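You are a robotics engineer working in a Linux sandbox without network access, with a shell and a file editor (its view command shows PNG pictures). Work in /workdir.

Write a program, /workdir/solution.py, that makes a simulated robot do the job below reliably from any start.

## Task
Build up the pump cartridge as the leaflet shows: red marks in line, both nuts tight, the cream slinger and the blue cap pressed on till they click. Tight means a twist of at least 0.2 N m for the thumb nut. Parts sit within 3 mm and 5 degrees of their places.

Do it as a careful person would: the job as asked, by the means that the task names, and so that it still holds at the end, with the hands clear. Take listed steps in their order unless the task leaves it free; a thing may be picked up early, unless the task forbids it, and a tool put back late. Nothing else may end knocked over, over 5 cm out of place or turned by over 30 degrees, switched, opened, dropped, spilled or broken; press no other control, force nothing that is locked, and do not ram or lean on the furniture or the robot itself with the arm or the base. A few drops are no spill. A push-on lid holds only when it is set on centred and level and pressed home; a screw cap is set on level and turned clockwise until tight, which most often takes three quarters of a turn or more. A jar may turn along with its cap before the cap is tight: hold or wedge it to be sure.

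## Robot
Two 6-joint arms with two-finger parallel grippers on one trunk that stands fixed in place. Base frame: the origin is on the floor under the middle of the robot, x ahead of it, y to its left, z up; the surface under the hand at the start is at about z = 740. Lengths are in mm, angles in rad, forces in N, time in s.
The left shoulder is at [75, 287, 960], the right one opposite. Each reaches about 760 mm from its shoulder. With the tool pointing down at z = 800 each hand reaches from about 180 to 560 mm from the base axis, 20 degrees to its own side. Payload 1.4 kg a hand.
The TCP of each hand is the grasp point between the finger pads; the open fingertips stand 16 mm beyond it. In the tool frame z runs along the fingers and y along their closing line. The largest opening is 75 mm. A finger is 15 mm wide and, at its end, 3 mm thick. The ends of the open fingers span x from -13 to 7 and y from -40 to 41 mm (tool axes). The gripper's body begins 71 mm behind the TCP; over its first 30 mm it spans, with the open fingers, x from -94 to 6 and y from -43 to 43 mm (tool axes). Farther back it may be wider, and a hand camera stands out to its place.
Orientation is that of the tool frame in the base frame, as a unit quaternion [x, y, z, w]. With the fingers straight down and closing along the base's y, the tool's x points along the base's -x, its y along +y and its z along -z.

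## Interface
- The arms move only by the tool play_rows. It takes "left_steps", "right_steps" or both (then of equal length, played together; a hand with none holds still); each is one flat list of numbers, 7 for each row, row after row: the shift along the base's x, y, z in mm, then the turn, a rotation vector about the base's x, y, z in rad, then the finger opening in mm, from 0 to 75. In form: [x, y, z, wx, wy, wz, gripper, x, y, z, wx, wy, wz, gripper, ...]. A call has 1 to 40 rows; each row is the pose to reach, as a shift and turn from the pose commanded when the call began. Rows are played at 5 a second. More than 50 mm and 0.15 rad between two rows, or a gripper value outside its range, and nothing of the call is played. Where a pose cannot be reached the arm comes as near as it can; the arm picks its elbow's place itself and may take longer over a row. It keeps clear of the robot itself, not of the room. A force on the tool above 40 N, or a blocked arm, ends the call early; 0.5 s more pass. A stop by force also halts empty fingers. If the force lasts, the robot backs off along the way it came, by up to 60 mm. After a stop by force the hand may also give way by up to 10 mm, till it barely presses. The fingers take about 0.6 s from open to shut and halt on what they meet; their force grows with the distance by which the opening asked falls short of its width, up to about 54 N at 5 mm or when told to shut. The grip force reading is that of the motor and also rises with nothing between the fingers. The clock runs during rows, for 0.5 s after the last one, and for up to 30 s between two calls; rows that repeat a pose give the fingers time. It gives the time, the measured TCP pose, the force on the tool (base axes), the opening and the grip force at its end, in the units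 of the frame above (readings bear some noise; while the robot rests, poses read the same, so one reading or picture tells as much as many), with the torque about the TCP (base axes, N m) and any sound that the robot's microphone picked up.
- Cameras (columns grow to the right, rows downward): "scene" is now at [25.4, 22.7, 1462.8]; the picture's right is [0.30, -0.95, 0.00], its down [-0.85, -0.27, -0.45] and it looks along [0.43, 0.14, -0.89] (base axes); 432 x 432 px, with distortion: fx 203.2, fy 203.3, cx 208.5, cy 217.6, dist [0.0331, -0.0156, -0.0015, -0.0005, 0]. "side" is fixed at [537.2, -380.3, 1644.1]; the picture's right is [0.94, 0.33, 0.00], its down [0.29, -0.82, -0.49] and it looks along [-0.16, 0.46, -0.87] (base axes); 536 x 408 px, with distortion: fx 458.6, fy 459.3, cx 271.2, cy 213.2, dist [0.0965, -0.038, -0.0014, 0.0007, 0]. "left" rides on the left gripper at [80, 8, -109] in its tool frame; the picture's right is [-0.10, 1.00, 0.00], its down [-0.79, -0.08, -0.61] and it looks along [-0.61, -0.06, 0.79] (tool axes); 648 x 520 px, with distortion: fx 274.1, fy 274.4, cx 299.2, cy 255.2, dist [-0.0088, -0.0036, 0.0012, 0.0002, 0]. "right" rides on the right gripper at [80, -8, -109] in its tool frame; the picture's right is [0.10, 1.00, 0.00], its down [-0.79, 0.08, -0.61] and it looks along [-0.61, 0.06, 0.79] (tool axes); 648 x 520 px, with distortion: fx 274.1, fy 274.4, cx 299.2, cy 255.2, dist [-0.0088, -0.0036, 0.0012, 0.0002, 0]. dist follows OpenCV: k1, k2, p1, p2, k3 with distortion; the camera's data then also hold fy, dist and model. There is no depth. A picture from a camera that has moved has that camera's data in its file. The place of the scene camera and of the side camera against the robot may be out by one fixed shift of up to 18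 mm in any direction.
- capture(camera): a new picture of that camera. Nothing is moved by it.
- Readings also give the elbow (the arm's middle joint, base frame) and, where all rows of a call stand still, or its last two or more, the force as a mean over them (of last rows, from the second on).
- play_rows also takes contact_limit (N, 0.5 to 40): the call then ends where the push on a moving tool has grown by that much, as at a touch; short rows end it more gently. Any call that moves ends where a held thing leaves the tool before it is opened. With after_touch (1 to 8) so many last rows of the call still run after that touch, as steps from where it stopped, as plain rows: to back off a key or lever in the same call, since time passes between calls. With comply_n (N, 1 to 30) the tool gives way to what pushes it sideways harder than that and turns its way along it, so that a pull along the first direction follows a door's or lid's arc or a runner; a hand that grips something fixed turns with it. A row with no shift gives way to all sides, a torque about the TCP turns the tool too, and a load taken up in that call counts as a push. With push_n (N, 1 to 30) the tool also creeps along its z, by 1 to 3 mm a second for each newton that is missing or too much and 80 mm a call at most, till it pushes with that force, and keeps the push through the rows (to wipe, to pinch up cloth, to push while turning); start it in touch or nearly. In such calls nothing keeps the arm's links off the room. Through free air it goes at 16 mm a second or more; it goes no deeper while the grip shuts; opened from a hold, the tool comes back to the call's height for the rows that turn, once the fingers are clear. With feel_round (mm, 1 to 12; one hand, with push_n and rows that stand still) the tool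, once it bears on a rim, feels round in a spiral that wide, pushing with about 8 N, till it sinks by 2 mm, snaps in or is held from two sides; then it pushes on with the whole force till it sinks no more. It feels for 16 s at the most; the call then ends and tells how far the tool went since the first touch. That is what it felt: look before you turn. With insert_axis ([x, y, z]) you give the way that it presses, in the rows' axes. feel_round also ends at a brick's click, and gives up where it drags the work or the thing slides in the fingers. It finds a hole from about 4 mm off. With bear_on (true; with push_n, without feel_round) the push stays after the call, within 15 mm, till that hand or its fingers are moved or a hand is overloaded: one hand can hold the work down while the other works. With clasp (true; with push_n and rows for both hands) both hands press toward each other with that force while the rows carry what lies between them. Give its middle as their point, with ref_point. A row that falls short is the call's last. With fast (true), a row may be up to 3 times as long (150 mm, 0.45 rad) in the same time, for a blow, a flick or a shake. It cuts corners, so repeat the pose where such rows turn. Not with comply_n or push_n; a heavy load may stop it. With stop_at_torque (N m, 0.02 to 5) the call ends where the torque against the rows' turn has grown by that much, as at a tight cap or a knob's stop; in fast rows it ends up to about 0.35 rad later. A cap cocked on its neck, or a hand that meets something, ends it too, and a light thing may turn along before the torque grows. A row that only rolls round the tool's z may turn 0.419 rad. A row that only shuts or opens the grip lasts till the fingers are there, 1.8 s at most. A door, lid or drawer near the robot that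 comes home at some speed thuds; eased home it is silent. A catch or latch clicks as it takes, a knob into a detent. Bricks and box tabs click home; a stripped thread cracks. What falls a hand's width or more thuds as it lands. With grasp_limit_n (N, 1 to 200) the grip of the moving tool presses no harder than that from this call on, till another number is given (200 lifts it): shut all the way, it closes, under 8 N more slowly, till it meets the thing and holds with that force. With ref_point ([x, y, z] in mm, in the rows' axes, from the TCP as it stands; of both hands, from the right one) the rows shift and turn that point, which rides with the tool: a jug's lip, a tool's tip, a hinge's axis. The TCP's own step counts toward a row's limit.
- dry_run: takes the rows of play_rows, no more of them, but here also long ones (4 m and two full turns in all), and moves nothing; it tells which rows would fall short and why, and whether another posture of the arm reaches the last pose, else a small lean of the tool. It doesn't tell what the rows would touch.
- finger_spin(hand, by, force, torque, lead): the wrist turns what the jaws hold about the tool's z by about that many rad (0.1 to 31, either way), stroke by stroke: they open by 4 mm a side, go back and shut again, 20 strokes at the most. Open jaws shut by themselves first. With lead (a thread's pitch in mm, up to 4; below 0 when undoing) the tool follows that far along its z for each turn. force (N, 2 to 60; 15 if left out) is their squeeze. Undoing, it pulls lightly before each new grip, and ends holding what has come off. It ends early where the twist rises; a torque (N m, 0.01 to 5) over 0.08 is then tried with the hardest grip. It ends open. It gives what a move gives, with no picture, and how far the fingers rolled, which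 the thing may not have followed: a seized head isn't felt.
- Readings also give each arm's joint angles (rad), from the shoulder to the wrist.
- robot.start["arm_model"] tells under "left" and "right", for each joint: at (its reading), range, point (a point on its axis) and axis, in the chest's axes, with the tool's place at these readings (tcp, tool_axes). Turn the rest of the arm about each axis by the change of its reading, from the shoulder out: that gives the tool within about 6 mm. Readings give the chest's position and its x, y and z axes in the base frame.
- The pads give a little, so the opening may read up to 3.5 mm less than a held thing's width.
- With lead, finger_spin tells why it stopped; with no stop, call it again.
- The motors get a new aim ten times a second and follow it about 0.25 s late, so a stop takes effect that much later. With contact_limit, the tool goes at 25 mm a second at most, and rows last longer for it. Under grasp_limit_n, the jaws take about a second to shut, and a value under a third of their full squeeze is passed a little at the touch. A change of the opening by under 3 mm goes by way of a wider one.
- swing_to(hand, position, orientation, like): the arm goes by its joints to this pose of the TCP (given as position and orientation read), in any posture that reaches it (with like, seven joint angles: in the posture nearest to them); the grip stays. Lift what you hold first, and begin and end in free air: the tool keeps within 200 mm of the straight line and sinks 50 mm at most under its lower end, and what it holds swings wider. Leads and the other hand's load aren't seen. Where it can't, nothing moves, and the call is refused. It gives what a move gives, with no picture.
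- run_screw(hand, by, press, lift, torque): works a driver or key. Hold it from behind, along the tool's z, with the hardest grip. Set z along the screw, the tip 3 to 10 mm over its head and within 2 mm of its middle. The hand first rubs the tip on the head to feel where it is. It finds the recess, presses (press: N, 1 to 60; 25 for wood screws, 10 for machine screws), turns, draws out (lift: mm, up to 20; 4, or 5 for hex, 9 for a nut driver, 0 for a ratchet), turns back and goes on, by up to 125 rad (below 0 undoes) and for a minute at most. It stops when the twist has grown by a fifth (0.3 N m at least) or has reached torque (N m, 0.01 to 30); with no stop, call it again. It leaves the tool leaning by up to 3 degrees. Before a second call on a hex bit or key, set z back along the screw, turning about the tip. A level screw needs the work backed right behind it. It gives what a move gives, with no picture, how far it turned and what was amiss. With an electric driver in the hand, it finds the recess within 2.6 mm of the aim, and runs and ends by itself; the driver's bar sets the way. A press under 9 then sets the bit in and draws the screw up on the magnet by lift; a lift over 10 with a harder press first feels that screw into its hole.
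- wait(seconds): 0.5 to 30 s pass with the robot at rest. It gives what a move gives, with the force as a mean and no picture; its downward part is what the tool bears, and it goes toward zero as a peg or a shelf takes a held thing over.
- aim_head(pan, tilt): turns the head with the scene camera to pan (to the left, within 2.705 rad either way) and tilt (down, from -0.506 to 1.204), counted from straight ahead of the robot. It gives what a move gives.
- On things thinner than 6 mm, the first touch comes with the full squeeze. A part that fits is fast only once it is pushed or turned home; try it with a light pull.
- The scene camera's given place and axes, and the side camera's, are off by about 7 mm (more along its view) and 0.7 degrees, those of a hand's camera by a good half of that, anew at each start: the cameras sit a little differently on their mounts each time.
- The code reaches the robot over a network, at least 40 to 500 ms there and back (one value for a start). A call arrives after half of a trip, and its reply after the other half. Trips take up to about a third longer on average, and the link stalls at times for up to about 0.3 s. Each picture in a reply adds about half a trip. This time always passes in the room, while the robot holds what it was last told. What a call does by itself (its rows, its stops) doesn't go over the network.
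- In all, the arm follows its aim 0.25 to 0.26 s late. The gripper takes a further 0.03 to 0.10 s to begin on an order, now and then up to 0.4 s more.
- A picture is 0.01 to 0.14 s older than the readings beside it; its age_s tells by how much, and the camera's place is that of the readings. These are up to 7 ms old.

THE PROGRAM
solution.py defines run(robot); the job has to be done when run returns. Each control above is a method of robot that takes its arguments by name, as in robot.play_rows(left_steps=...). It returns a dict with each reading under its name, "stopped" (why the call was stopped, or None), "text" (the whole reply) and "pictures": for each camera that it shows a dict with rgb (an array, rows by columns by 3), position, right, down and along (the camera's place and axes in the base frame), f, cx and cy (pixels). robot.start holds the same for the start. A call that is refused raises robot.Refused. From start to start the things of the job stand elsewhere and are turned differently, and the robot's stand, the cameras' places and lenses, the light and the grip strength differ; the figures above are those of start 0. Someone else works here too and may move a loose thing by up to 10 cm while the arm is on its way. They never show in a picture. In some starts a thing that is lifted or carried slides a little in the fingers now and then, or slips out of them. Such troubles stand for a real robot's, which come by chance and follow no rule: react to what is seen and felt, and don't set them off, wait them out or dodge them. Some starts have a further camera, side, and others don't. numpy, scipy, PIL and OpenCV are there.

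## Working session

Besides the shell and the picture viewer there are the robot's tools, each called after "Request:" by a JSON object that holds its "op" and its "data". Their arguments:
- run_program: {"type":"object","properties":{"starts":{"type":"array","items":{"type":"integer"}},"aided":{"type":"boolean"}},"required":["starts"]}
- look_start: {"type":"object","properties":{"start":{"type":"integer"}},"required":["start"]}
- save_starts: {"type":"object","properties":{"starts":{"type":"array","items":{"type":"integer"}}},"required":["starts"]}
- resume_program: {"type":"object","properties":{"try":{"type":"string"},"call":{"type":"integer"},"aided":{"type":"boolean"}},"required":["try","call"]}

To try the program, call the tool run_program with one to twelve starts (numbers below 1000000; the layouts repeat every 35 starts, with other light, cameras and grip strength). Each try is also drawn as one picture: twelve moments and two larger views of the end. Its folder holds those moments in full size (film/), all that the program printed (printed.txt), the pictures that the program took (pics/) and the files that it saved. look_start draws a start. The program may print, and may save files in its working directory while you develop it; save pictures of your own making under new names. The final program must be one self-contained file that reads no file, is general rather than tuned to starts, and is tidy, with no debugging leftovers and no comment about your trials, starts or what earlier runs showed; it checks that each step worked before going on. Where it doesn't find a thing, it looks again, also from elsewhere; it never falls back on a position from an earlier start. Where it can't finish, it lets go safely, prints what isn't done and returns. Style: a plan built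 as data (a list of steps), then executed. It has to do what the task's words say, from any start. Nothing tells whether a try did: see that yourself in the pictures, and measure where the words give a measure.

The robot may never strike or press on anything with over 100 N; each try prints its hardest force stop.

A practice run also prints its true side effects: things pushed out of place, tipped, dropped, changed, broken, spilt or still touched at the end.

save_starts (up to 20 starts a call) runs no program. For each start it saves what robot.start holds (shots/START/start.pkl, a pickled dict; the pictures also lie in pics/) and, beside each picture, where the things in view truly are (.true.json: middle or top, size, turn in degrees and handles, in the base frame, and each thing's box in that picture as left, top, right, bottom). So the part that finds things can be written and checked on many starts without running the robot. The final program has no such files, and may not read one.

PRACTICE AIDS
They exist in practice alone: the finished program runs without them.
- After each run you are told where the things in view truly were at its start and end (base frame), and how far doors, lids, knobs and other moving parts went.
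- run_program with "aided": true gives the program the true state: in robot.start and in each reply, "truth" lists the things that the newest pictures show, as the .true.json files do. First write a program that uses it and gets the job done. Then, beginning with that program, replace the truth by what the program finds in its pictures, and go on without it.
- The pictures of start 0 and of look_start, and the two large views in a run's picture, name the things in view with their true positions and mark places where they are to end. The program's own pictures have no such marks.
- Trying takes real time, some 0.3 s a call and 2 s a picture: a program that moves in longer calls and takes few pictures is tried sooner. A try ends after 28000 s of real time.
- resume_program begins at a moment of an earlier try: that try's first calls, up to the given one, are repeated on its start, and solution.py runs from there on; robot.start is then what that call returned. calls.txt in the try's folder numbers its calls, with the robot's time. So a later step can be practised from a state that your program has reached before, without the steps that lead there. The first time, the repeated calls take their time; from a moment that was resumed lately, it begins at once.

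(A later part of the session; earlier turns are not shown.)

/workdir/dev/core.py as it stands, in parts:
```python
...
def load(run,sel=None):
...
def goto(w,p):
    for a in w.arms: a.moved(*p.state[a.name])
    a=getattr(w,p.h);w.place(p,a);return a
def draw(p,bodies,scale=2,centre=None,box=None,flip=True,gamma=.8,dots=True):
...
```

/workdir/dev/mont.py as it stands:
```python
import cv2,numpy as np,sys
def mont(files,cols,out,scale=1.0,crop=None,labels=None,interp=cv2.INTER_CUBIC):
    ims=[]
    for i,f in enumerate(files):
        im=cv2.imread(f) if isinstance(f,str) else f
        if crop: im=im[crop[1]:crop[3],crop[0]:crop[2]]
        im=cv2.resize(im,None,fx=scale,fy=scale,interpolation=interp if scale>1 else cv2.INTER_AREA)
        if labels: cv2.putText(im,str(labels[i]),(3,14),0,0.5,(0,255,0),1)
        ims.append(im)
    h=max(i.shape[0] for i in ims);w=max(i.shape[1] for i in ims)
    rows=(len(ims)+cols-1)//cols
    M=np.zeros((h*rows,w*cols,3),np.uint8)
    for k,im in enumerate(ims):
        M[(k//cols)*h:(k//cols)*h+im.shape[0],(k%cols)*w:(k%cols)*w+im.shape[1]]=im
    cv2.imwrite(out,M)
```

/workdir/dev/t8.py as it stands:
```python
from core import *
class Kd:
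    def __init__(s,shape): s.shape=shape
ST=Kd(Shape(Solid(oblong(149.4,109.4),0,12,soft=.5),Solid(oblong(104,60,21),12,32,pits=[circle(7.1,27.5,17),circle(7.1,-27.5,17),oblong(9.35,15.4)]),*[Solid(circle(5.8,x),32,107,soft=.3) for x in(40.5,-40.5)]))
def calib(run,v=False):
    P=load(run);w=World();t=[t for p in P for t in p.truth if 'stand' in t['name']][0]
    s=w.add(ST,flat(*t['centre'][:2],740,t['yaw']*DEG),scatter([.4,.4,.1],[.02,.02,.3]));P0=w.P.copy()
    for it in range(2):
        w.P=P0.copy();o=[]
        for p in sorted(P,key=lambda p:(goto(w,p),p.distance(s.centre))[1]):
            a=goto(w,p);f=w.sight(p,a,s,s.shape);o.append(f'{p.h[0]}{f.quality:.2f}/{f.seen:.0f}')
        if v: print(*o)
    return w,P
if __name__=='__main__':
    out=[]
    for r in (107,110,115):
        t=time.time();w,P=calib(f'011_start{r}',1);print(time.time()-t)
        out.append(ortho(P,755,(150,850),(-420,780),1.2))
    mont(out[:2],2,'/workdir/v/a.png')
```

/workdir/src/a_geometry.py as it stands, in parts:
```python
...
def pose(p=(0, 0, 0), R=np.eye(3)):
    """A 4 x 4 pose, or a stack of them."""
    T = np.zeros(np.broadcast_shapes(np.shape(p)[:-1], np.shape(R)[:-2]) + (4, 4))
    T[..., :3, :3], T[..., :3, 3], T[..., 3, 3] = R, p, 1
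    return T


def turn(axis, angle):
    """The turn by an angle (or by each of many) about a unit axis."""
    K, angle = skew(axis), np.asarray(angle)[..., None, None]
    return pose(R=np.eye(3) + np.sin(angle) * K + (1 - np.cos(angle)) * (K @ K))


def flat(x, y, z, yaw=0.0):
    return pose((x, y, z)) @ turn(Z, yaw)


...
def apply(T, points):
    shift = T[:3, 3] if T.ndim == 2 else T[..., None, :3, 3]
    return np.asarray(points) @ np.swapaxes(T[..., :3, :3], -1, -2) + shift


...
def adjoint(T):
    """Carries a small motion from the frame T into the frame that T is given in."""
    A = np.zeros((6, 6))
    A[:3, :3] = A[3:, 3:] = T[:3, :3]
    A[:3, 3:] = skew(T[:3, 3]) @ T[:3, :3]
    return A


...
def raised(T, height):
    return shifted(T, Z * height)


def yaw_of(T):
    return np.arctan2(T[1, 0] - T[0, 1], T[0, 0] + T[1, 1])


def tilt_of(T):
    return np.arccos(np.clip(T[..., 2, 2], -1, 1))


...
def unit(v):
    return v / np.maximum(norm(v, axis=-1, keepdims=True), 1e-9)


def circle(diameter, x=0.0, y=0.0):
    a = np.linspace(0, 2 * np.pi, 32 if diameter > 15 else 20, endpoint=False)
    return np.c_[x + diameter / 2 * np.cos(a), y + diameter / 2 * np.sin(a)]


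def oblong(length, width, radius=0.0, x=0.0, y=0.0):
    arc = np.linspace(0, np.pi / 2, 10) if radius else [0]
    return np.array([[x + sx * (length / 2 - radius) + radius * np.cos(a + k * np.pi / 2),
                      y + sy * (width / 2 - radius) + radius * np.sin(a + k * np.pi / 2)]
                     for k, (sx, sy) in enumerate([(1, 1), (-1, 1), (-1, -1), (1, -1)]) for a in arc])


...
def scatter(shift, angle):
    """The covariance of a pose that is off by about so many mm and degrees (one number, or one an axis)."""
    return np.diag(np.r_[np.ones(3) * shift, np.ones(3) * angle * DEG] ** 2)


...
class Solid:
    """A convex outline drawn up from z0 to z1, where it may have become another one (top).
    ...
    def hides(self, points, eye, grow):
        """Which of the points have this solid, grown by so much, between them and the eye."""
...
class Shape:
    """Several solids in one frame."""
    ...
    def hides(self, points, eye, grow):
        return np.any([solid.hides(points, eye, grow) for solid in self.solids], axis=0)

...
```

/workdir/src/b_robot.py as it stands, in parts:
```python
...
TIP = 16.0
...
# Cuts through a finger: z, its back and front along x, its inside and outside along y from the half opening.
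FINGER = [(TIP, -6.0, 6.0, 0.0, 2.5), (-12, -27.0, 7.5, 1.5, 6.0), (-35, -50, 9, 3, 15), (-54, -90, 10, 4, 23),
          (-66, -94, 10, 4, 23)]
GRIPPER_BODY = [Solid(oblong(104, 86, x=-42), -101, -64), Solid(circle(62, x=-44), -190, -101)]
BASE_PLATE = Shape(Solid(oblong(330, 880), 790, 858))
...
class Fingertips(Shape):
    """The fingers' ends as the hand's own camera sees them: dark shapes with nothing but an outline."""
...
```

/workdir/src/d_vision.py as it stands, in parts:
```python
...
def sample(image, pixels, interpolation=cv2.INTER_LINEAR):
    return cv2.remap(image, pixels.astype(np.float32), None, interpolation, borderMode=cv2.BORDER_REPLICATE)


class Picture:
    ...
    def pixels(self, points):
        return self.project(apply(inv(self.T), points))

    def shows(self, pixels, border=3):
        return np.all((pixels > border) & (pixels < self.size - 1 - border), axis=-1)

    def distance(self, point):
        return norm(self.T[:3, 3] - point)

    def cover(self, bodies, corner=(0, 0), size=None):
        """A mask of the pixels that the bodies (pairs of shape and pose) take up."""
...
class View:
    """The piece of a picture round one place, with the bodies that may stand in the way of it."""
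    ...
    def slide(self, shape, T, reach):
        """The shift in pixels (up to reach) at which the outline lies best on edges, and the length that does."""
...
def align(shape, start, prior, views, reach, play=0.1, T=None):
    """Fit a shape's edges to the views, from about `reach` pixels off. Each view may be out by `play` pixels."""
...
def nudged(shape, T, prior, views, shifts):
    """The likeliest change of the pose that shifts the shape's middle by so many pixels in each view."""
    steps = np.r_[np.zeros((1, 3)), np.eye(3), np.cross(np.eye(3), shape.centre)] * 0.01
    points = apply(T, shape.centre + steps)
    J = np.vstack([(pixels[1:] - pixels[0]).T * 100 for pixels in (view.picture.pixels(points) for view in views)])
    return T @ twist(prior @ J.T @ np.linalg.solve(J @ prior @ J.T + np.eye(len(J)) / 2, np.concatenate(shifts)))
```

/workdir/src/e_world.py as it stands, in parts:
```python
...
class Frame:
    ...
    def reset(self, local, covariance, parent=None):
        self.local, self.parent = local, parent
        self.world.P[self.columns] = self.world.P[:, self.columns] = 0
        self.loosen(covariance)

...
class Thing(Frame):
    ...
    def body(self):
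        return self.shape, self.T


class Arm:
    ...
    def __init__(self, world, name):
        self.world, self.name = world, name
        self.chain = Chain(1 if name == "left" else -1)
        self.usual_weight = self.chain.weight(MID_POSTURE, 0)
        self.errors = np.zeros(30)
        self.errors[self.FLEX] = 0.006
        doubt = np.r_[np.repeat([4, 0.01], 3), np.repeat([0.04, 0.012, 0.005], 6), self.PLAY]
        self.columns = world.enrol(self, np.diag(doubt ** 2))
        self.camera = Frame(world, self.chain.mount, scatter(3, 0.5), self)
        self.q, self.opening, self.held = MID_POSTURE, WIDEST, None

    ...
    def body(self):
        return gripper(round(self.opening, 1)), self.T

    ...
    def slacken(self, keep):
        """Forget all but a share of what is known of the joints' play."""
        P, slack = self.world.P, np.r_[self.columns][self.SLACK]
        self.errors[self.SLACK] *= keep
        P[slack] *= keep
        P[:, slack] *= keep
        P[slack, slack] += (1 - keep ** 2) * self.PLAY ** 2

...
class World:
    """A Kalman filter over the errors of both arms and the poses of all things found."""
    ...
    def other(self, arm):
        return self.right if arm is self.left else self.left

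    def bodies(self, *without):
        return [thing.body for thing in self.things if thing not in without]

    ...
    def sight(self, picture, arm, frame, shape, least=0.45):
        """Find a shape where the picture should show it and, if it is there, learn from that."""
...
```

View /workdir/v/b.png

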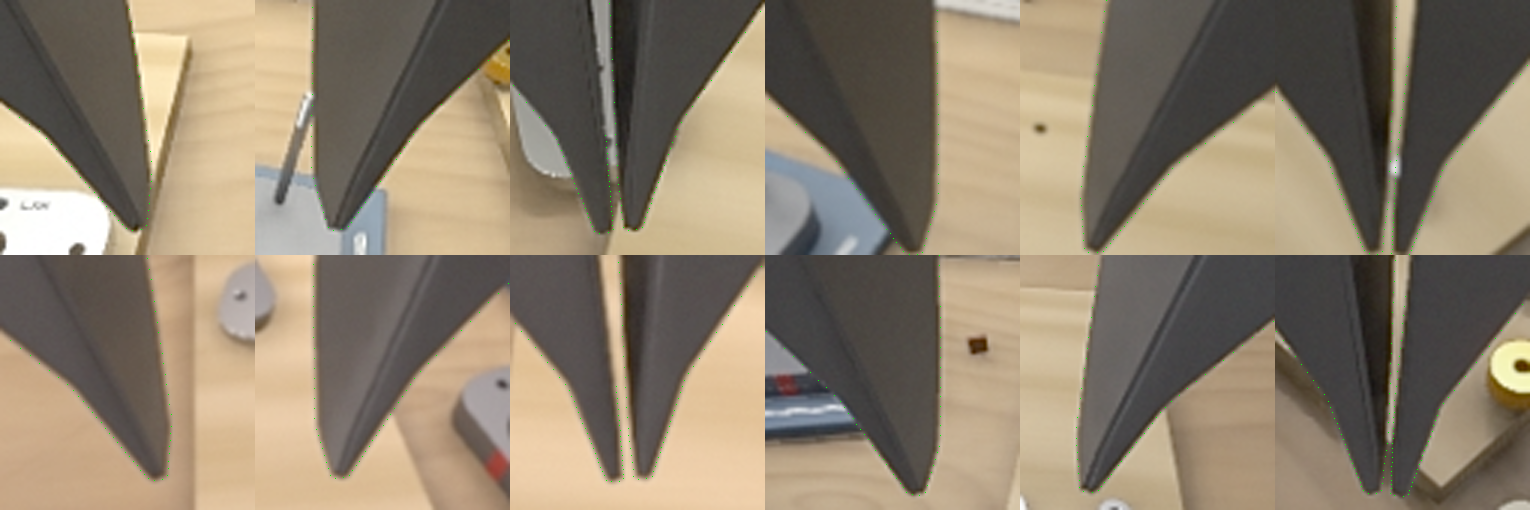

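```bash
cd /workdir; python - <<'E'
s=open('src/b_robot.py').read()
a=s.index('FINGER = ');b=s.index('GRIPPER_BODY')
s=s[:a]+'''FINGER = [(TIP, -5.4, 7, -0.1, 2.85), (-10.8, -28.5, 7, 0.6, 7.65), (-35, -50.2, 7, 2.25, 17.5), (-54, -90, 7, 4, 25),
          (-66, -94, 7, 4, 25)]
'''+s[b:]
s=s.replace("oblong(104, 86, x=-42)","oblong(102, 86, x=-43)")
open('src/b_robot.py','w').write(s)
s=open('src/e_world.py').read()
s=s.replace("np.repeat([0.04, 0.012, 0.005], 6)","np.repeat([0.02, 0.035], 3), np.repeat([0.01, 0.004], 6)").replace("scatter(3, 0.5), self","scatter((3, 2, 4), 0.3), self")
open('src/e_world.py','w').write(s)
E
cd dev; cat > t13.py <<'E'
from t8 import *
D=pickle.load(open('cal.pkl','rb'))
def xy(c,r): return 780-1.25*(r%400),780-1.25*(c%960)
ex={108:dict(cap=(575,272),valve=(605,348),nut=(630,380),slinger=(840,120)),110:dict(cap=(1521,166),valve=(1467,253),nut=(1788,322),slinger=(1634,172)),111:dict(cap=(736,481),valve=(728,417),nut=(803,678),slinger=(780,770)),116:dict(cap=(1758,690),valve=(1544,756),nut=(1651,626),slinger=(1627,497))}
from collections import defaultdict
S=defaultdict(list)
for r,(w,P) in D.items():
    tr={(t['name'],round(t['centre'][1]/20)):t for p in P for t in p.truth}
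    pts=[(n,[*xy(*c),756]) for n,c in ex.get(r,{}).items()]
    for (n,_),t in tr.items():
        if t['tilt']>3: continue
        off={'cartridge stand':[(65,20,12),(-65,20,12)],'thick stator ring':[(35,-15,22)],'thin stator ring':[(35,-15,16)],'middle plate':[(30,-15,10)],'end cover':[(-30,-15,12)],'tall rotor':[(0,15,32),(0,-15,32)],'short rotor':[(0,15,15.5),(0,-15,15.5)],'long vane':[(0,0,16)],'short vane':[(0,0,8)],'dowel pin':[(0,0,20)],'clamp washer':[(6.5,0,4)],'bearing bush':[(9.5,0,17)]}.get(n,[])
        T=flat(*t['centre'][:2],t['foot_top_z'][0],t['yaw']*DEG);pts+=[(n,apply(T,o)) for o in off]
        if n=='long vane': pts+=[('tray',apply(T,[25,30,6])),('tray',apply(T,[25,160,6])),('table',apply(T,[25,-80,-9])),('table',apply(T,[260,100,-9]))]+([('slot',apply(T,[110,0,6]))])
    for p in P:
        L=np.log(cv2.GaussianBlur(p.rgb.astype('f4'),(0,0),.7)+8);C=np.dstack([L[...,0]-L[...,1],L[...,1]-L[...,2]])
        G=np.stack(np.meshgrid(np.arange(300,700,10.),np.arange(-400,700,10.),[740.]),-1).reshape(-1,3);u=p.pixels(G);u=u[p.shows(u)].astype(int);u=u[p.cover(p.grippers)[u[:,1],u[:,0]]==0]
        ref=np.median(C[u[:,1],u[:,0]],0);S['ref'].append(np.r_[ref,np.median(L[u[:,1],u[:,0],1])]);C-=ref
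        wood=(norm(C,axis=2)<.09).astype('f4');bg=cv2.blur(L[...,1]*wood,(61,61))/(cv2.blur(wood,(61,61))+1e-6)
        m=cv2.dilate(p.cover(p.grippers),np.ones((21,21)))
        for n,x in pts:
            u=np.round(p.pixels(np.array(x))).astype(int)
            if p.shows(u) and not m[u[1],u[0]] and p.distance(x)<420: S[n].append(np.r_[C[u[1],u[0]],L[u[1],u[0],1]-bg[u[1],u[0]]])
for n,v in S.items(): print(f'{n:18}',len(v),*np.percentile(v,[5,25,50,75,95],axis=0).T)
E
time python t13.py
```

```text
ref                192 [0.17 0.18 0.21 0.24 0.26] [0.29 0.33 0.35 0.37 0.4 ] [4.63 4.75 4.86 4.97 5.1 ]
cartridge stand    115 [-0.4  -0.37 -0.35 -0.32 -0.19] [-0.52 -0.5  -0.49 -0.46 -0.35] [-0.39 -0.27 -0.16 -0.04  0.23]
long vane          146 [-0.17 -0.12 -0.1  -0.06 -0.02] [-0.31 -0.25 -0.2  -0.14 -0.05] [-1.72 -1.36 -0.96 -0.76 -0.56]
tray               315 [-0.04 -0.03 -0.02 -0.01  0.01] [-0.02  0.    0.02  0.04  0.07] [-0.09 -0.05  0.01  0.05  0.1 ]
table              221 [-0.    0.02  0.03  0.04  0.07] [-0.04 -0.02  0.    0.03  0.06] [-0.1  -0.02  0.02  0.06  0.12]
slot               134 [-0.02  0.01  0.06  0.1   0.16] [-0.    0.06  0.15  0.29  0.44] [-1.61 -1.25 -0.96 -0.5  -0.01]
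short vane         102 [0.13 0.18 0.27 0.31 0.36] [-0.08  0.    0.13  0.19  0.28] [-1.51 -1.21 -1.01 -0.46 -0.23]
dowel pin          155 [-0.15 -0.09 -0.05 -0.02 -0.01] [-0.27 -0.17 -0.08 -0.02  0.01] [-0.54 -0.47 -0.37 -0.19  0.08]
clamp washer       140 [-0.2  -0.18 -0.16 -0.11 -0.02] [-0.34 -0.32 -0.29 -0.21 -0.03] [-0.21 -0.05  0.06  0.38  0.58]
bearing bush       50 [-0.17  0.02  0.06  0.07  0.1 ] [0.12 0.27 0.47 0.56 0.66] [-0.21 -0.04  0.1   0.31  0.74]
tall rotor         57 [-0.2  -0.19 -0.18 -0.17 -0.14] [-0.35 -0.33 -0.32 -0.3  -0.27] [-0.1   0.08  0.21  0.39  0.76]
short rotor        37 [-0.21 -0.18 -0.17 -0.12 -0.05] [-0.35 -0.33 -0.32 -0.27 -0.1 ] [-0.29 -0.19 -0.01  0.19  0.74]
end cover          17 [-0.2  -0.2  -0.19 -0.18 -0.17] [-0.35 -0.34 -0.34 -0.33 -0.32] [0.24 0.46 0.53 0.74 1.06]
thick stator ring  27 [-0.21 -0.2  -0.19 -0.19 -0.18] [-0.36 -0.36 -0.35 -0.34 -0.33] [-0.18  0.06  0.24  0.4   0.77]
thin stator ring   19 [-0.21 -0.2  -0.19 -0.18 -0.17] [-0.37 -0.36 -0.35 -0.34 -0.33] [-0.11 -0.01  0.08  0.26  0.38]
middle plate       10 [-0.2  -0.2  -0.19 -0.18 -0.16] [-0.35 -0.33 -0.32 -0.31 -0.29] [0.11 0.24 0.36 0.42 0.78]
cap                18 [-0.58 -0.55 -0.49 -0.44 -0.42] [-0.84 -0.8  -0.78 -0.73 -0.71] [-0.85 -0.44 -0.13 -0.05  0.05]
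nut                21 [-0.04  0.03  0.06  0.08  0.09] [-0.01  0.48  0.59  0.69  0.72] [-0.13 -0.05  0.04  0.21  0.63]
valve              13 [0.59 0.6  0.6  0.63 0.66] [-0.03 -0.02 -0.    0.01  0.04] [-0.45 -0.39 -0.37 -0.32 -0.26]
slinger            18 [-0.16 -0.15 -0.15 -0.13 -0.12] [-0.18 -0.18 -0.15 -0.14 -0.12] [0.27 0.41 0.55 0.66 0.7 ]
real	0m3.584s
user	0m3.264s
sys	0m0.283s
```

```bash
cd /workdir; cat > src/c_parts.py <<'E'


# ---------------------------------------------------------------- the parts

# Colours, as middle and spread of (log red/green, log green/blue, log brightness) against the wood round about.
WOOD = (0, 0, 0), (0.1, 0.12, 0.5)
STEEL = (-0.18, -0.33, 0), (0.07, 0.09, 2)
WHITE = (-0.18, -0.3, 0), (0.12, 0.15, 5)
NAVY = (-0.37, -0.5, -0.2), (0.08, 0.09, 0.8)
BLACK = (-0.12, -0.25, -1.3), (0.09, 0.15, 0.5)
BROWN = (0.3, 0.12, -0.9), (0.1, 0.17, 0.6)
BRASS = (0.07, 0.6, 0), (0.13, 0.22, 1.2)
CREAM = (-0.15, -0.15, 0.5), (0.05, 0.07, 0.35)
BLUE = (-0.55, -0.82, -0.2), (0.17, 0.17, 1)
RED = (0.65, 0, -0.4), (0.15, 0.12, 0.8)


@dataclass(eq=False)
class Kind:
    """A sort of thing. Its frame lies in the middle of its foot; red marks face -y."""

    name: str
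    colour: tuple
    shape: Shape
    alike: int = 1  # how many turns about z look the same (ROUND: all)
    reversible: bool = False
    mass: float = 0.0
    pinches: list = field(default_factory=list)  # middle, closing direction and width of each way to grip it

    @cached_property
    def size(self):
        return np.ptp(self.shape.corners, axis=0)


ROUND = 24
STUDS = (40.5, -40.5)
STUD_TOP = 107.5
PIN_HOLES = [(27.5, 17), (-27.5, 17)]
SLOT = oblong(9.4, 15.4)


def plate(name, height, mass, *bores):
    shape = Shape(Solid(oblong(104, 60, 21), 0, height, bores=[*bores, *[(7.8, x, 0) for x in STUDS]], soft=0.1))
    return Kind(name, STEEL, shape, mass=mass)


def rotor_body(z0, z1, sockets=()):
    """A disc with two slots along x: two halves and the web between them."""
    arc = np.linspace(0, 1, 17) * (np.pi - 0.25) + 0.125
    half = 21 * np.c_[np.cos(arc), np.sin(arc)]
    return Solid(half, z0, z1), Solid(-half, z0, z1), Solid(oblong(15.2, 5.6), z0 - 0.1, z1 + 0.1, sockets=sockets)


STAND = Kind("stand", NAVY, Shape(
    Solid(oblong(149.4, 109.4), 0, 12, soft=0.5),
    Solid(oblong(104, 60, 21), 12, 32, pits=[SLOT, *[circle(7.1, *hole) for hole in PIN_HOLES]]),
    *[Solid(circle(5.8, x), 32, STUD_TOP, soft=0.3) for x in STUDS]))
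LEAFLET = Kind("leaflet", WHITE, Shape(Solid(oblong(170, 420), 0, 262, top=oblong(4, 420, x=68), soft=2)))
PLATE_TRAY = Kind("plate tray", WOOD, Shape(Solid(oblong(280, 260), 0, 15, soft=0.5,
                                                  pits=[oblong(15.4, 9.4, 0, 96, -68)])))
PARTS_TRAY = Kind("parts tray", WOOD, Shape(Solid(oblong(280, 240), 0, 15, soft=0.5, pits=[
    oblong(5.4, 14.7, 0, -105, -25), oblong(5.4, 14.7, 0, -105, -80),
    circle(18.6, 30, 70), circle(7, 100, 75), circle(7, 100, 5)])))

THICK_RING = plate("thick stator ring", 22, 0.3, (48, 0, 2), *[(7.6, *hole) for hole in PIN_HOLES])
MIDDLE_PLATE = plate("middle plate", 10, 0.2, (19.3, 0, 0))
THIN_RING = plate("thin stator ring", 16, 0.22, (48, 0, 2))
COVER = plate("end cover", 12, 0.22, (18.5, 0, 0), (7, 0, 20), (7, 0, -20))
TALL_ROTOR = Kind("tall rotor", STEEL, Shape(
    *rotor_body(10.5, 32), Solid(oblong(8, 13.6), 32, 52, soft=0.3), Solid(oblong(8, 13.6), 0, 10.5, soft=0.3)),
    alike=2, mass=0.1)
SHORT_ROTOR = Kind("short rotor", STEEL, Shape(*rotor_body(0, 15.5, [SLOT]), Solid(circle(12), 15.5, 44, soft=0.3)),
                   alike=2, mass=0.08)
LONG_VANE = Kind("long vane", BLACK, Shape(Solid(oblong(13, 4), 0, 21)), 2, True)
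SHORT_VANE = Kind("short vane", BROWN, Shape(Solid(oblong(13, 4), 0, 15)), 2, True)
PIN = Kind("dowel pin", STEEL, Shape(Solid(circle(6), 0, 26, soft=0.3)), ROUND, True)
WASHER = Kind("washer", STEEL, Shape(Solid(circle(18), 0, 4, bores=[(7.6, 0, 0)])), ROUND, True)
NUT = Kind("thumb nut", BRASS, Shape(Solid(circle(15), 0, 5, bores=[(6.6, 0, 0)], soft=0.3),
                                     Solid(circle(26), 5, 18, bores=[(6.6, 0, 0)], soft=0.3)), ROUND)
BUSH = Kind("bearing bush", BRASS, Shape(Solid(circle(17), 0, 9, bores=[(13.4, 0, 0)]),
                                         Solid(circle(24), 9, 17, bores=[(13.4, 0, 0)])), ROUND)
SLINGER = Kind("slinger", CREAM, Shape(Solid(circle(24), 0, 12, sockets=[circle(13)], soft=0.3)), ROUND)
CAP = Kind("blue cap", BLUE, Shape(Solid(circle(6), 0, 9), Solid(circle(14), 9, 25)), ROUND)
VALVE = Kind("red valve", RED, Shape(Solid(circle(6), 0, 8), Solid(circle(14), 8, 18),
                                     Solid(circle(14), 18, 20, top=circle(10))), ROUND)

PLATES = [THICK_RING, MIDDLE_PLATE, THIN_RING, COVER]
ROTORS = [TALL_ROTOR, SHORT_ROTOR]

# The holders that the parts tray has for some of the parts, in the tray's frame.
NESTS = {LONG_VANE: [flat(-105, y, 9, np.pi / 2) for y in (85, 30)],
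         PIN: [flat(-40, y, 6) for y in (85, 30)],
         WASHER: [flat(-40, y, 22) for y in (-25, -80)]}
E
cat > src/f_find.py <<'E'


# ---------------------------------------------------------------- finding things

CELL = 2.5
GRID = np.stack(np.meshgrid(np.arange(140, 960, CELL), np.arange(-640, 880, CELL), [TABLE], indexing="ij"), -1)[:, :, 0]
UPSIDE_DOWN = turn(Y, np.pi)


def widened(mask, by):
    return cv2.dilate(mask.astype(np.uint8), cv2.getStructuringElement(cv2.MORPH_ELLIPSE, (2 * by + 1,) * 2))


@lru_cache(24)
def tint(picture):
    """Each pixel's colour against that of the wood, which takes out the light and the camera's cast."""
    light = np.log(cv2.GaussianBlur(picture.rgb.astype(np.float32), (0, 0), 0.7) + 8)
    hue = light[..., :2] - light[..., 1:]
    warm = hue[::4, ::4][(hue[::4, ::4].sum(2) > 0.36) & (light[::4, ::4, 1] > 4)]
    hue -= np.median(warm, 0) if len(warm) > 500 else (0.21, 0.35)
    wood = (norm(hue, axis=2) < 0.09).astype(np.float32) + 1e-4
    ground = cv2.blur(light[..., 1] * wood, (61, 61)) / cv2.blur(wood, (61, 61))
    return np.clip(np.dstack([hue, light[..., 1] - ground]) * 64, -127, 127).round().astype(np.int8)


def likeness(tints, colour):
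    return np.exp(-0.5 * (((tints / np.float32(64) - np.float32(colour[0])) / np.float32(colour[1])) ** 2).sum(-1))


def from_above(pictures, height, value, bodies=(), unseen=0.0):
    """The mean of value(tints) over the pictures for each cell of the grid, at this height over the table."""
    total, weights = 0.02 * unseen, 0.02
    for picture in pictures:
        coarse = GRID[::4, ::4] + (1.5 * CELL, 1.5 * CELL, height)
        spread = np.dstack([picture.pixels(coarse), (300 / norm(coarse - picture.T[:3, 3], axis=2)) ** 3])
        spread = cv2.resize(spread.astype(np.float32), GRID.shape[1::-1])
        clear = np.float32(1) - (widened(picture.cover(picture.grippers), 8) | widened(picture.cover(bodies), 3))
        seen = cv2.remap(np.dstack([value(tint(picture)) * clear, clear]), spread[..., :2], None, cv2.INTER_LINEAR)
        total, weights = total + seen[..., 0] * spread[..., 2], weights + seen[..., 1] * spread[..., 2]
    return total / weights


def bench_outline(pictures):
    """The cells of the grid that lie on the wooden bench."""
    wood = from_above(pictures, 0, lambda tints: likeness(tints, WOOD)) > 0.55
    _, labels, stats, _ = cv2.connectedComponentsWithStats(1 - widened(~wood, 4))
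    largest = labels == 1 + stats[1:, cv2.CC_STAT_AREA].argmax()
    hull = cv2.convexHull(cv2.findNonZero(largest.astype(np.uint8)))
    return widened(cv2.fillConvexPoly(np.zeros(wood.shape, np.uint8), hull, 1), 4)


def pale_wood(tints):
    """Above zero on the trays' wood, below zero on the bench's."""
    return np.clip(tints @ np.float32([-0.4, 0.15, 0.05]), -1, 1) * likeness(tints, WOOD)


def spots(kind, pictures, bodies, area):
    """Patches of the kind's colour and size within an area, the clearest first, as poses of their middles."""
    length, width = (26, 26) if kind in ROTORS else np.maximum(kind.size[:2], 11)
    band = 15 if length > 50 else 8
    half = int((np.hypot(length, width) / 2 + band) / CELL) + 2
    cells = np.dstack(np.mgrid[-half:half + 1, -half:half + 1]) * CELL
    yaws = np.arange(0, np.pi, 12 / length) if length > 50 else [0]
    best, where = np.zeros(GRID.shape[:2]), np.zeros(GRID.shape[:2] + (2,))
    for height in (13,) if length > 120 else (9, 22, 35):
        value = pale_wood if kind.colour is WOOD else lambda tints: likeness(tints, kind.colour)
        seen = from_above(pictures, height, value, bodies)
        for yaw in yaws:
            outside = (np.abs(cells @ turn(Z, yaw)[:2, :2]) - (length / 2, width / 2)).max(2)
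            inner, outer = (outside < 0) & (outside > -30), (outside > 0) & (outside < band)
            score = cv2.filter2D(seen, -1, np.float32(inner / inner.sum() - outer / outer.sum())) * area
            where[score > best] = height, yaw
            best = np.maximum(best, score)
    while best.max() > 0.03:
        cell = np.unravel_index(best.argmax(), best.shape)
        yield flat(*GRID[cell][:2], TABLE + where[cell][0], where[cell][1])
        best[norm(GRID - GRID[cell], axis=2) < min(width + 5, 55)] = 0


def attitudes(kind):
    """The ways a thing may lie: standing, leaning on an edge, or (small things) fallen over."""
    if kind.size[0] > 120:
        return turn(Z, angles(2))
    if kind in PLATES:
        tilts, spins = [(0, 1), (16, 8)], angles(2)
    else:
        tilts = [(0, 1), (30, 10), (60, 12), (90, 20)] + [(120, 16), (150, 8), (180, 1)] * (not kind.reversible)
        spins = [0] if kind.alike == ROUND else angles(12)[:6]
    return [turn(Z, way) @ turn(Y, tilt * DEG) @ turn(Z, spin - way * (tilt < 45))
            for tilt, count in tilts for way in angles(count) for spin in spins]


def best_views(pictures, centre, radius, bodies, count):
    """Near views of a place from directions that differ."""
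    ring = centre + np.c_[circle(min(radius, 60)), np.zeros(len(circle(min(radius, 60))))][::4]
    worth = {}
    for picture in pictures:
        free = picture.shows(picture.pixels(ring), 8)
        for shape, T in picture.grippers:
            free &= ~shape.hides(apply(inv(T), ring), apply(inv(T), picture.T[:3, 3]), 2)
        if free.mean() > 0.5:
            worth[picture] = free.mean() ** 2 / picture.distance(centre)
    views = []
    while worth and len(views) < count:
        views.append(View(max(worth, key=worth.get), centre, radius, bodies))
        way = unit(centre - views[-1].eye)
        worth = {p: w * min(0.4 + norm(unit(centre - p.T[:3, 3]) - way), 1) for p, w in worth.items()
                 if p is not views[-1].picture}
    return views


def gap_below(shape, T, bodies):
    """How far a shape floats above the table and the other bodies (below zero: sinks into them)."""
    points = apply(T, np.vstack([solid.all_edges[::2, :3] for solid in shape.solids]))
    return min(points[:, 2].min() - TABLE, *[other.distance(apply(inv(B), points), 20).min() for other, B in bodies], 20)


def redness(T, height, views):
    """How much red the views show where a plate at T has its mark, in square pixels."""
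    mark = apply(T, [[x, -30, z] for x in (-3, 0, 3) for z in np.array([0.25, 0.5, 0.75]) * height])
    total = 0.0
    for view in views:
        facing = max(unit(mark[4] - view.eye) @ T[:3, 1], 0)
        red = sample(np.float32(tint(view.picture)[view.window][..., 0]), view.picture.pixels(mark)[None] - view.corner)
        scale = view.picture.focal[0] / view.picture.distance(mark[4])
        total += (np.clip(red / 20, 0, 1).mean() - 0.4) * facing * 8 * height * scale ** 2
    return total


def recognise(guesses, prior, pictures, bodies, loose=True):
    """Which of the guesses (pairs of kind and pose) the pictures bear out best: its merit, kind and fit."""
    centre = np.mean([apply(T, kind.shape.centre) for kind, T in guesses], 0)
    radius, off = max(kind.shape.radius for kind, _ in guesses), 1.6 * np.sqrt(prior[0, 0])
    screens = [body for body in bodies if loose is False or body[0].radius < 150]
    views = best_views(pictures, centre, 1.1 * radius + off, screens, 4)
    if not views:
        return 0.0, None, None
    reach = [off * view.picture.focal[0] / view.picture.distance(centre) for view in views]
    known = [body for body in bodies if body[0] not in (PLATE_TRAY.shape, PARTS_TRAY.shape)]
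    coloured = [likeness(tint(view.picture)[view.window], guesses[0][0].colour)
                * (1 - widened(view.picture.cover(known + view.picture.grippers, view.corner, view.size), 2))
                for view in views]

    def explained(shape, T):
        inside = sum((view.picture.cover([(shape, T)], view.corner, view.size) * colour).sum()
                     for view, colour in zip(views, coloured))
        return inside / (sum(colour.sum() for colour in coloured) + 3)

    def rough(kind, T):
        shifts, agreed, seen = zip(*[view.slide(kind.shape, T, far) for view, far in zip(views[:2], reach)])
        moved = nudged(kind.shape, T, prior, views[:2], shifts)
        return sum(agreed) / (sum(seen) + 10) + 0.5 * explained(kind.shape, moved), T, moved

    results = []
    for kind in dict.fromkeys(kind for kind, _ in guesses):
        for _, T, moved in sorted((rough(*guess) for guess in guesses if guess[0] is kind), key=lambda r: -r[0])[:5]:
            fit = align(kind.shape, T, prior, views, 3 + radius / 25, 0.8, moved)
            merit = fit.matched / (fit.seen + 10) + 0.5 * (explained(kind.shape, fit.T) - 1) * (radius < 150)
            if loose:
                merit -= 0.03 * max(abs(gap_below(kind.shape, fit.T, bodies)) - 2.5, 0)
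            if kind in PLATES:
                merit += 0.03 * np.tanh(redness(fit.T, kind.size[2], views) / 10)
            results.append((merit, kind, fit))
    return max(results, key=lambda result: result[0])


def identify(kinds, spot, pictures, bodies, off=6.0):
    """Which of some kinds of one colour lies at about this spot, and how."""
    guesses = []
    for kind in kinds:
        for attitude in attitudes(kind):
            T = spot @ attitude @ pose(-kind.shape.centre)
            lowest = apply(T, kind.shape.corners)[:, 2].min() - TABLE
            guesses.append((kind, raised(T, -lowest if kind.size[0] > 120 else max(-lowest, -5))))
    lean = 0.5 if kinds[0].size[0] > 120 else 12
    about_middle = adjoint(pose(kinds[0].shape.centre))
    return recognise(guesses, about_middle @ scatter(off, (lean, lean, 12)) @ about_middle.T, pictures, bodies)
E
cd dev; cat > t14.py <<'E'
from core import *
from itertools import islice
def calibrate(w,P):
    n=len(w.first_doubt);w.P[:]=0;w.P[:n,:n]=w.first_doubt
    for t in w.things: t.reset(flat(*t.T[:2,3],TABLE,yaw_of(t.T)),scatter((10,10,.1),(.02,.02,2)))
    for p in sorted(P,key=lambda p:p.distance(w.things[0].centre)):
        a=goto(w,p);a.slacken(0)
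        for t in w.things: w.sight(p,a,t,t.shape,.45 if t.kind is STAND else .3)
def survey(r):
    t0=time.time();P=load(f'011_start{r}');w=World()
    for p in P:
        a=goto(w,p)
        if p in P[1::4]: f=w.sight(p,a,a,Fingertips(a.opening))
    w.first_doubt=w.P.copy()
    area=np.ones(GRID.shape[:2])
    def find(kinds,pics=P,n=4,off=6):
        kinds=list(kinds);known=[t.body for t in w.things if t.kind.colour is not WOOD];found=[]
        for spot in islice(spots(kinds[0],pics,known,area),len(kinds)+2):
            m,k,f=identify(list(dict.fromkeys(kinds)),spot,pics,w.bodies(),off)
            if k is None: continue
            print(f'{k.name[:9]}:{m:.2f}/{f.quality:.2f}/{tilt_of(f.T)/DEG:.0f}',end=' ')
            if m>.25:
                kinds.remove(k);w.add(k,f.T,scatter(2,2))
                if not kinds: break
        if kinds: print('MISSING',[k.name for k in kinds],end=' ')
    s=next(spots(STAND,P,[],widened(1-bench_outline(P),0)==0))
    find([STAND],[best_views(P,s[:3,3],100,[],1)[0].picture],off=15)
    if not w.things: return w,P
    calibrate(w,P)
    for k in (LEAFLET,PARTS_TRAY,PLATE_TRAY): find([k],off=15)
    calibrate(w,P);area=bench_outline(P);print(f'[{time.time()-t0:.0f}s]',end=' ')
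    for k,ns in NESTS.items():
        for n in ns:
            m,_,f=recognise([(k,w.all(PARTS_TRAY)[0].T@n)],scatter((1.5,1.5,.5),2),P,w.bodies(),False);print(f'{k.name[:4]}:{m:.2f}/{f.quality:.2f}',end=' ');w.add(k,f.T,scatter(2,2))
    for ks in (PLATES,ROTORS,[NUT,NUT,BUSH],[SLINGER],[CAP],[VALVE],[SHORT_VANE]*2): find(ks)
    print(f'[{time.time()-t0:.0f}s]');return w,P
if __name__=='__main__':
  out=[]
  for r in map(int,sys.argv[2:]):
    w,P=survey(r);pickle.dump((w,P),open(f'sv{r}.pkl','wb'));o=[]
    for t in w.things:
        if t.kind.size[0]<120 and t.kind not in NESTS:
            p=best_views(P,t.centre,t.shape.radius,[],1)[0].picture;b=int(2.6*t.shape.radius*274/p.distance(t.centre))+8;o.append(cv2.resize(draw(p,[t.body],max(1,round(140/b)),t.centre,b),(140,140),interpolation=cv2.INTER_AREA))
    out+=o+[o[0]*0]*(14-len(o))
  mont(out,14,f'/workdir/v/{sys.argv[1]}.png')
E
(python t14.py a 113 115 > /tmp/a.txt 2>&1 &  python t14.py b 105 106 > /tmp/b.txt 2>&1; wait; cat /tmp/a.txt /tmp/b.txt)
```

```text
stand:0.51/0.74/2 Traceback (most recent call last):
  File "/workdir/dev/t14.py", line 40, in <module>
    w,P=survey(r);pickle.dump((w,P),open(f'sv{r}.pkl','wb'));o=[]
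        ~~~~~~^^^
  File "/workdir/dev/t14.py", line 30, in survey
    for k in (LEAFLET,PARTS_TRAY,PLATE_TRAY): find([k],off=15)
                                              ~~~~^^^^^^^^^^^^
  File "/workdir/dev/t14.py", line 19, in find
    m,k,f=identify(list(dict.fromkeys(kinds)),spot,pics,w.bodies(),off)
          ~~~~~~~~^^^^^^^^^^^^^^^^^^^^^^^^^^^^^^^^^^^^^^^^^^^^^^^^^^^^^
  File "/workdir/src/f_find.py", line 177, in identify
    return recognise(guesses, about_middle @ scatter(off, (lean, lean, 12)) @ about_middle.T, pictures, bodies)
  File "/workdir/src/f_find.py", line 157, in recognise
    fit = align(kind.shape, T, prior, views, 3 + radius / 25, 0.8, moved)
  File "/workdir/src/d_vision.py", line 138, in align
    stiffness = np.diag(np.r_[np.zeros(6), np.full(2 * len(views), play ** -2), shape.soft ** -2])
                                                                                ~~~~~~~~~~~^^~~~
ValueError: Integers to negative integer powers are not allowed.
stand:-0.82/0.16/0 stand:0.12/0.37/2 stand:-0.05/0.27/1 MISSING ['stand'] Traceback (most recent call last):
  File "/workdir/dev/t14.py", line 44, in <module>
    out+=o+[o[0]*0]*(14-len(o))
            ~^^^
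IndexError: list index out of range
```

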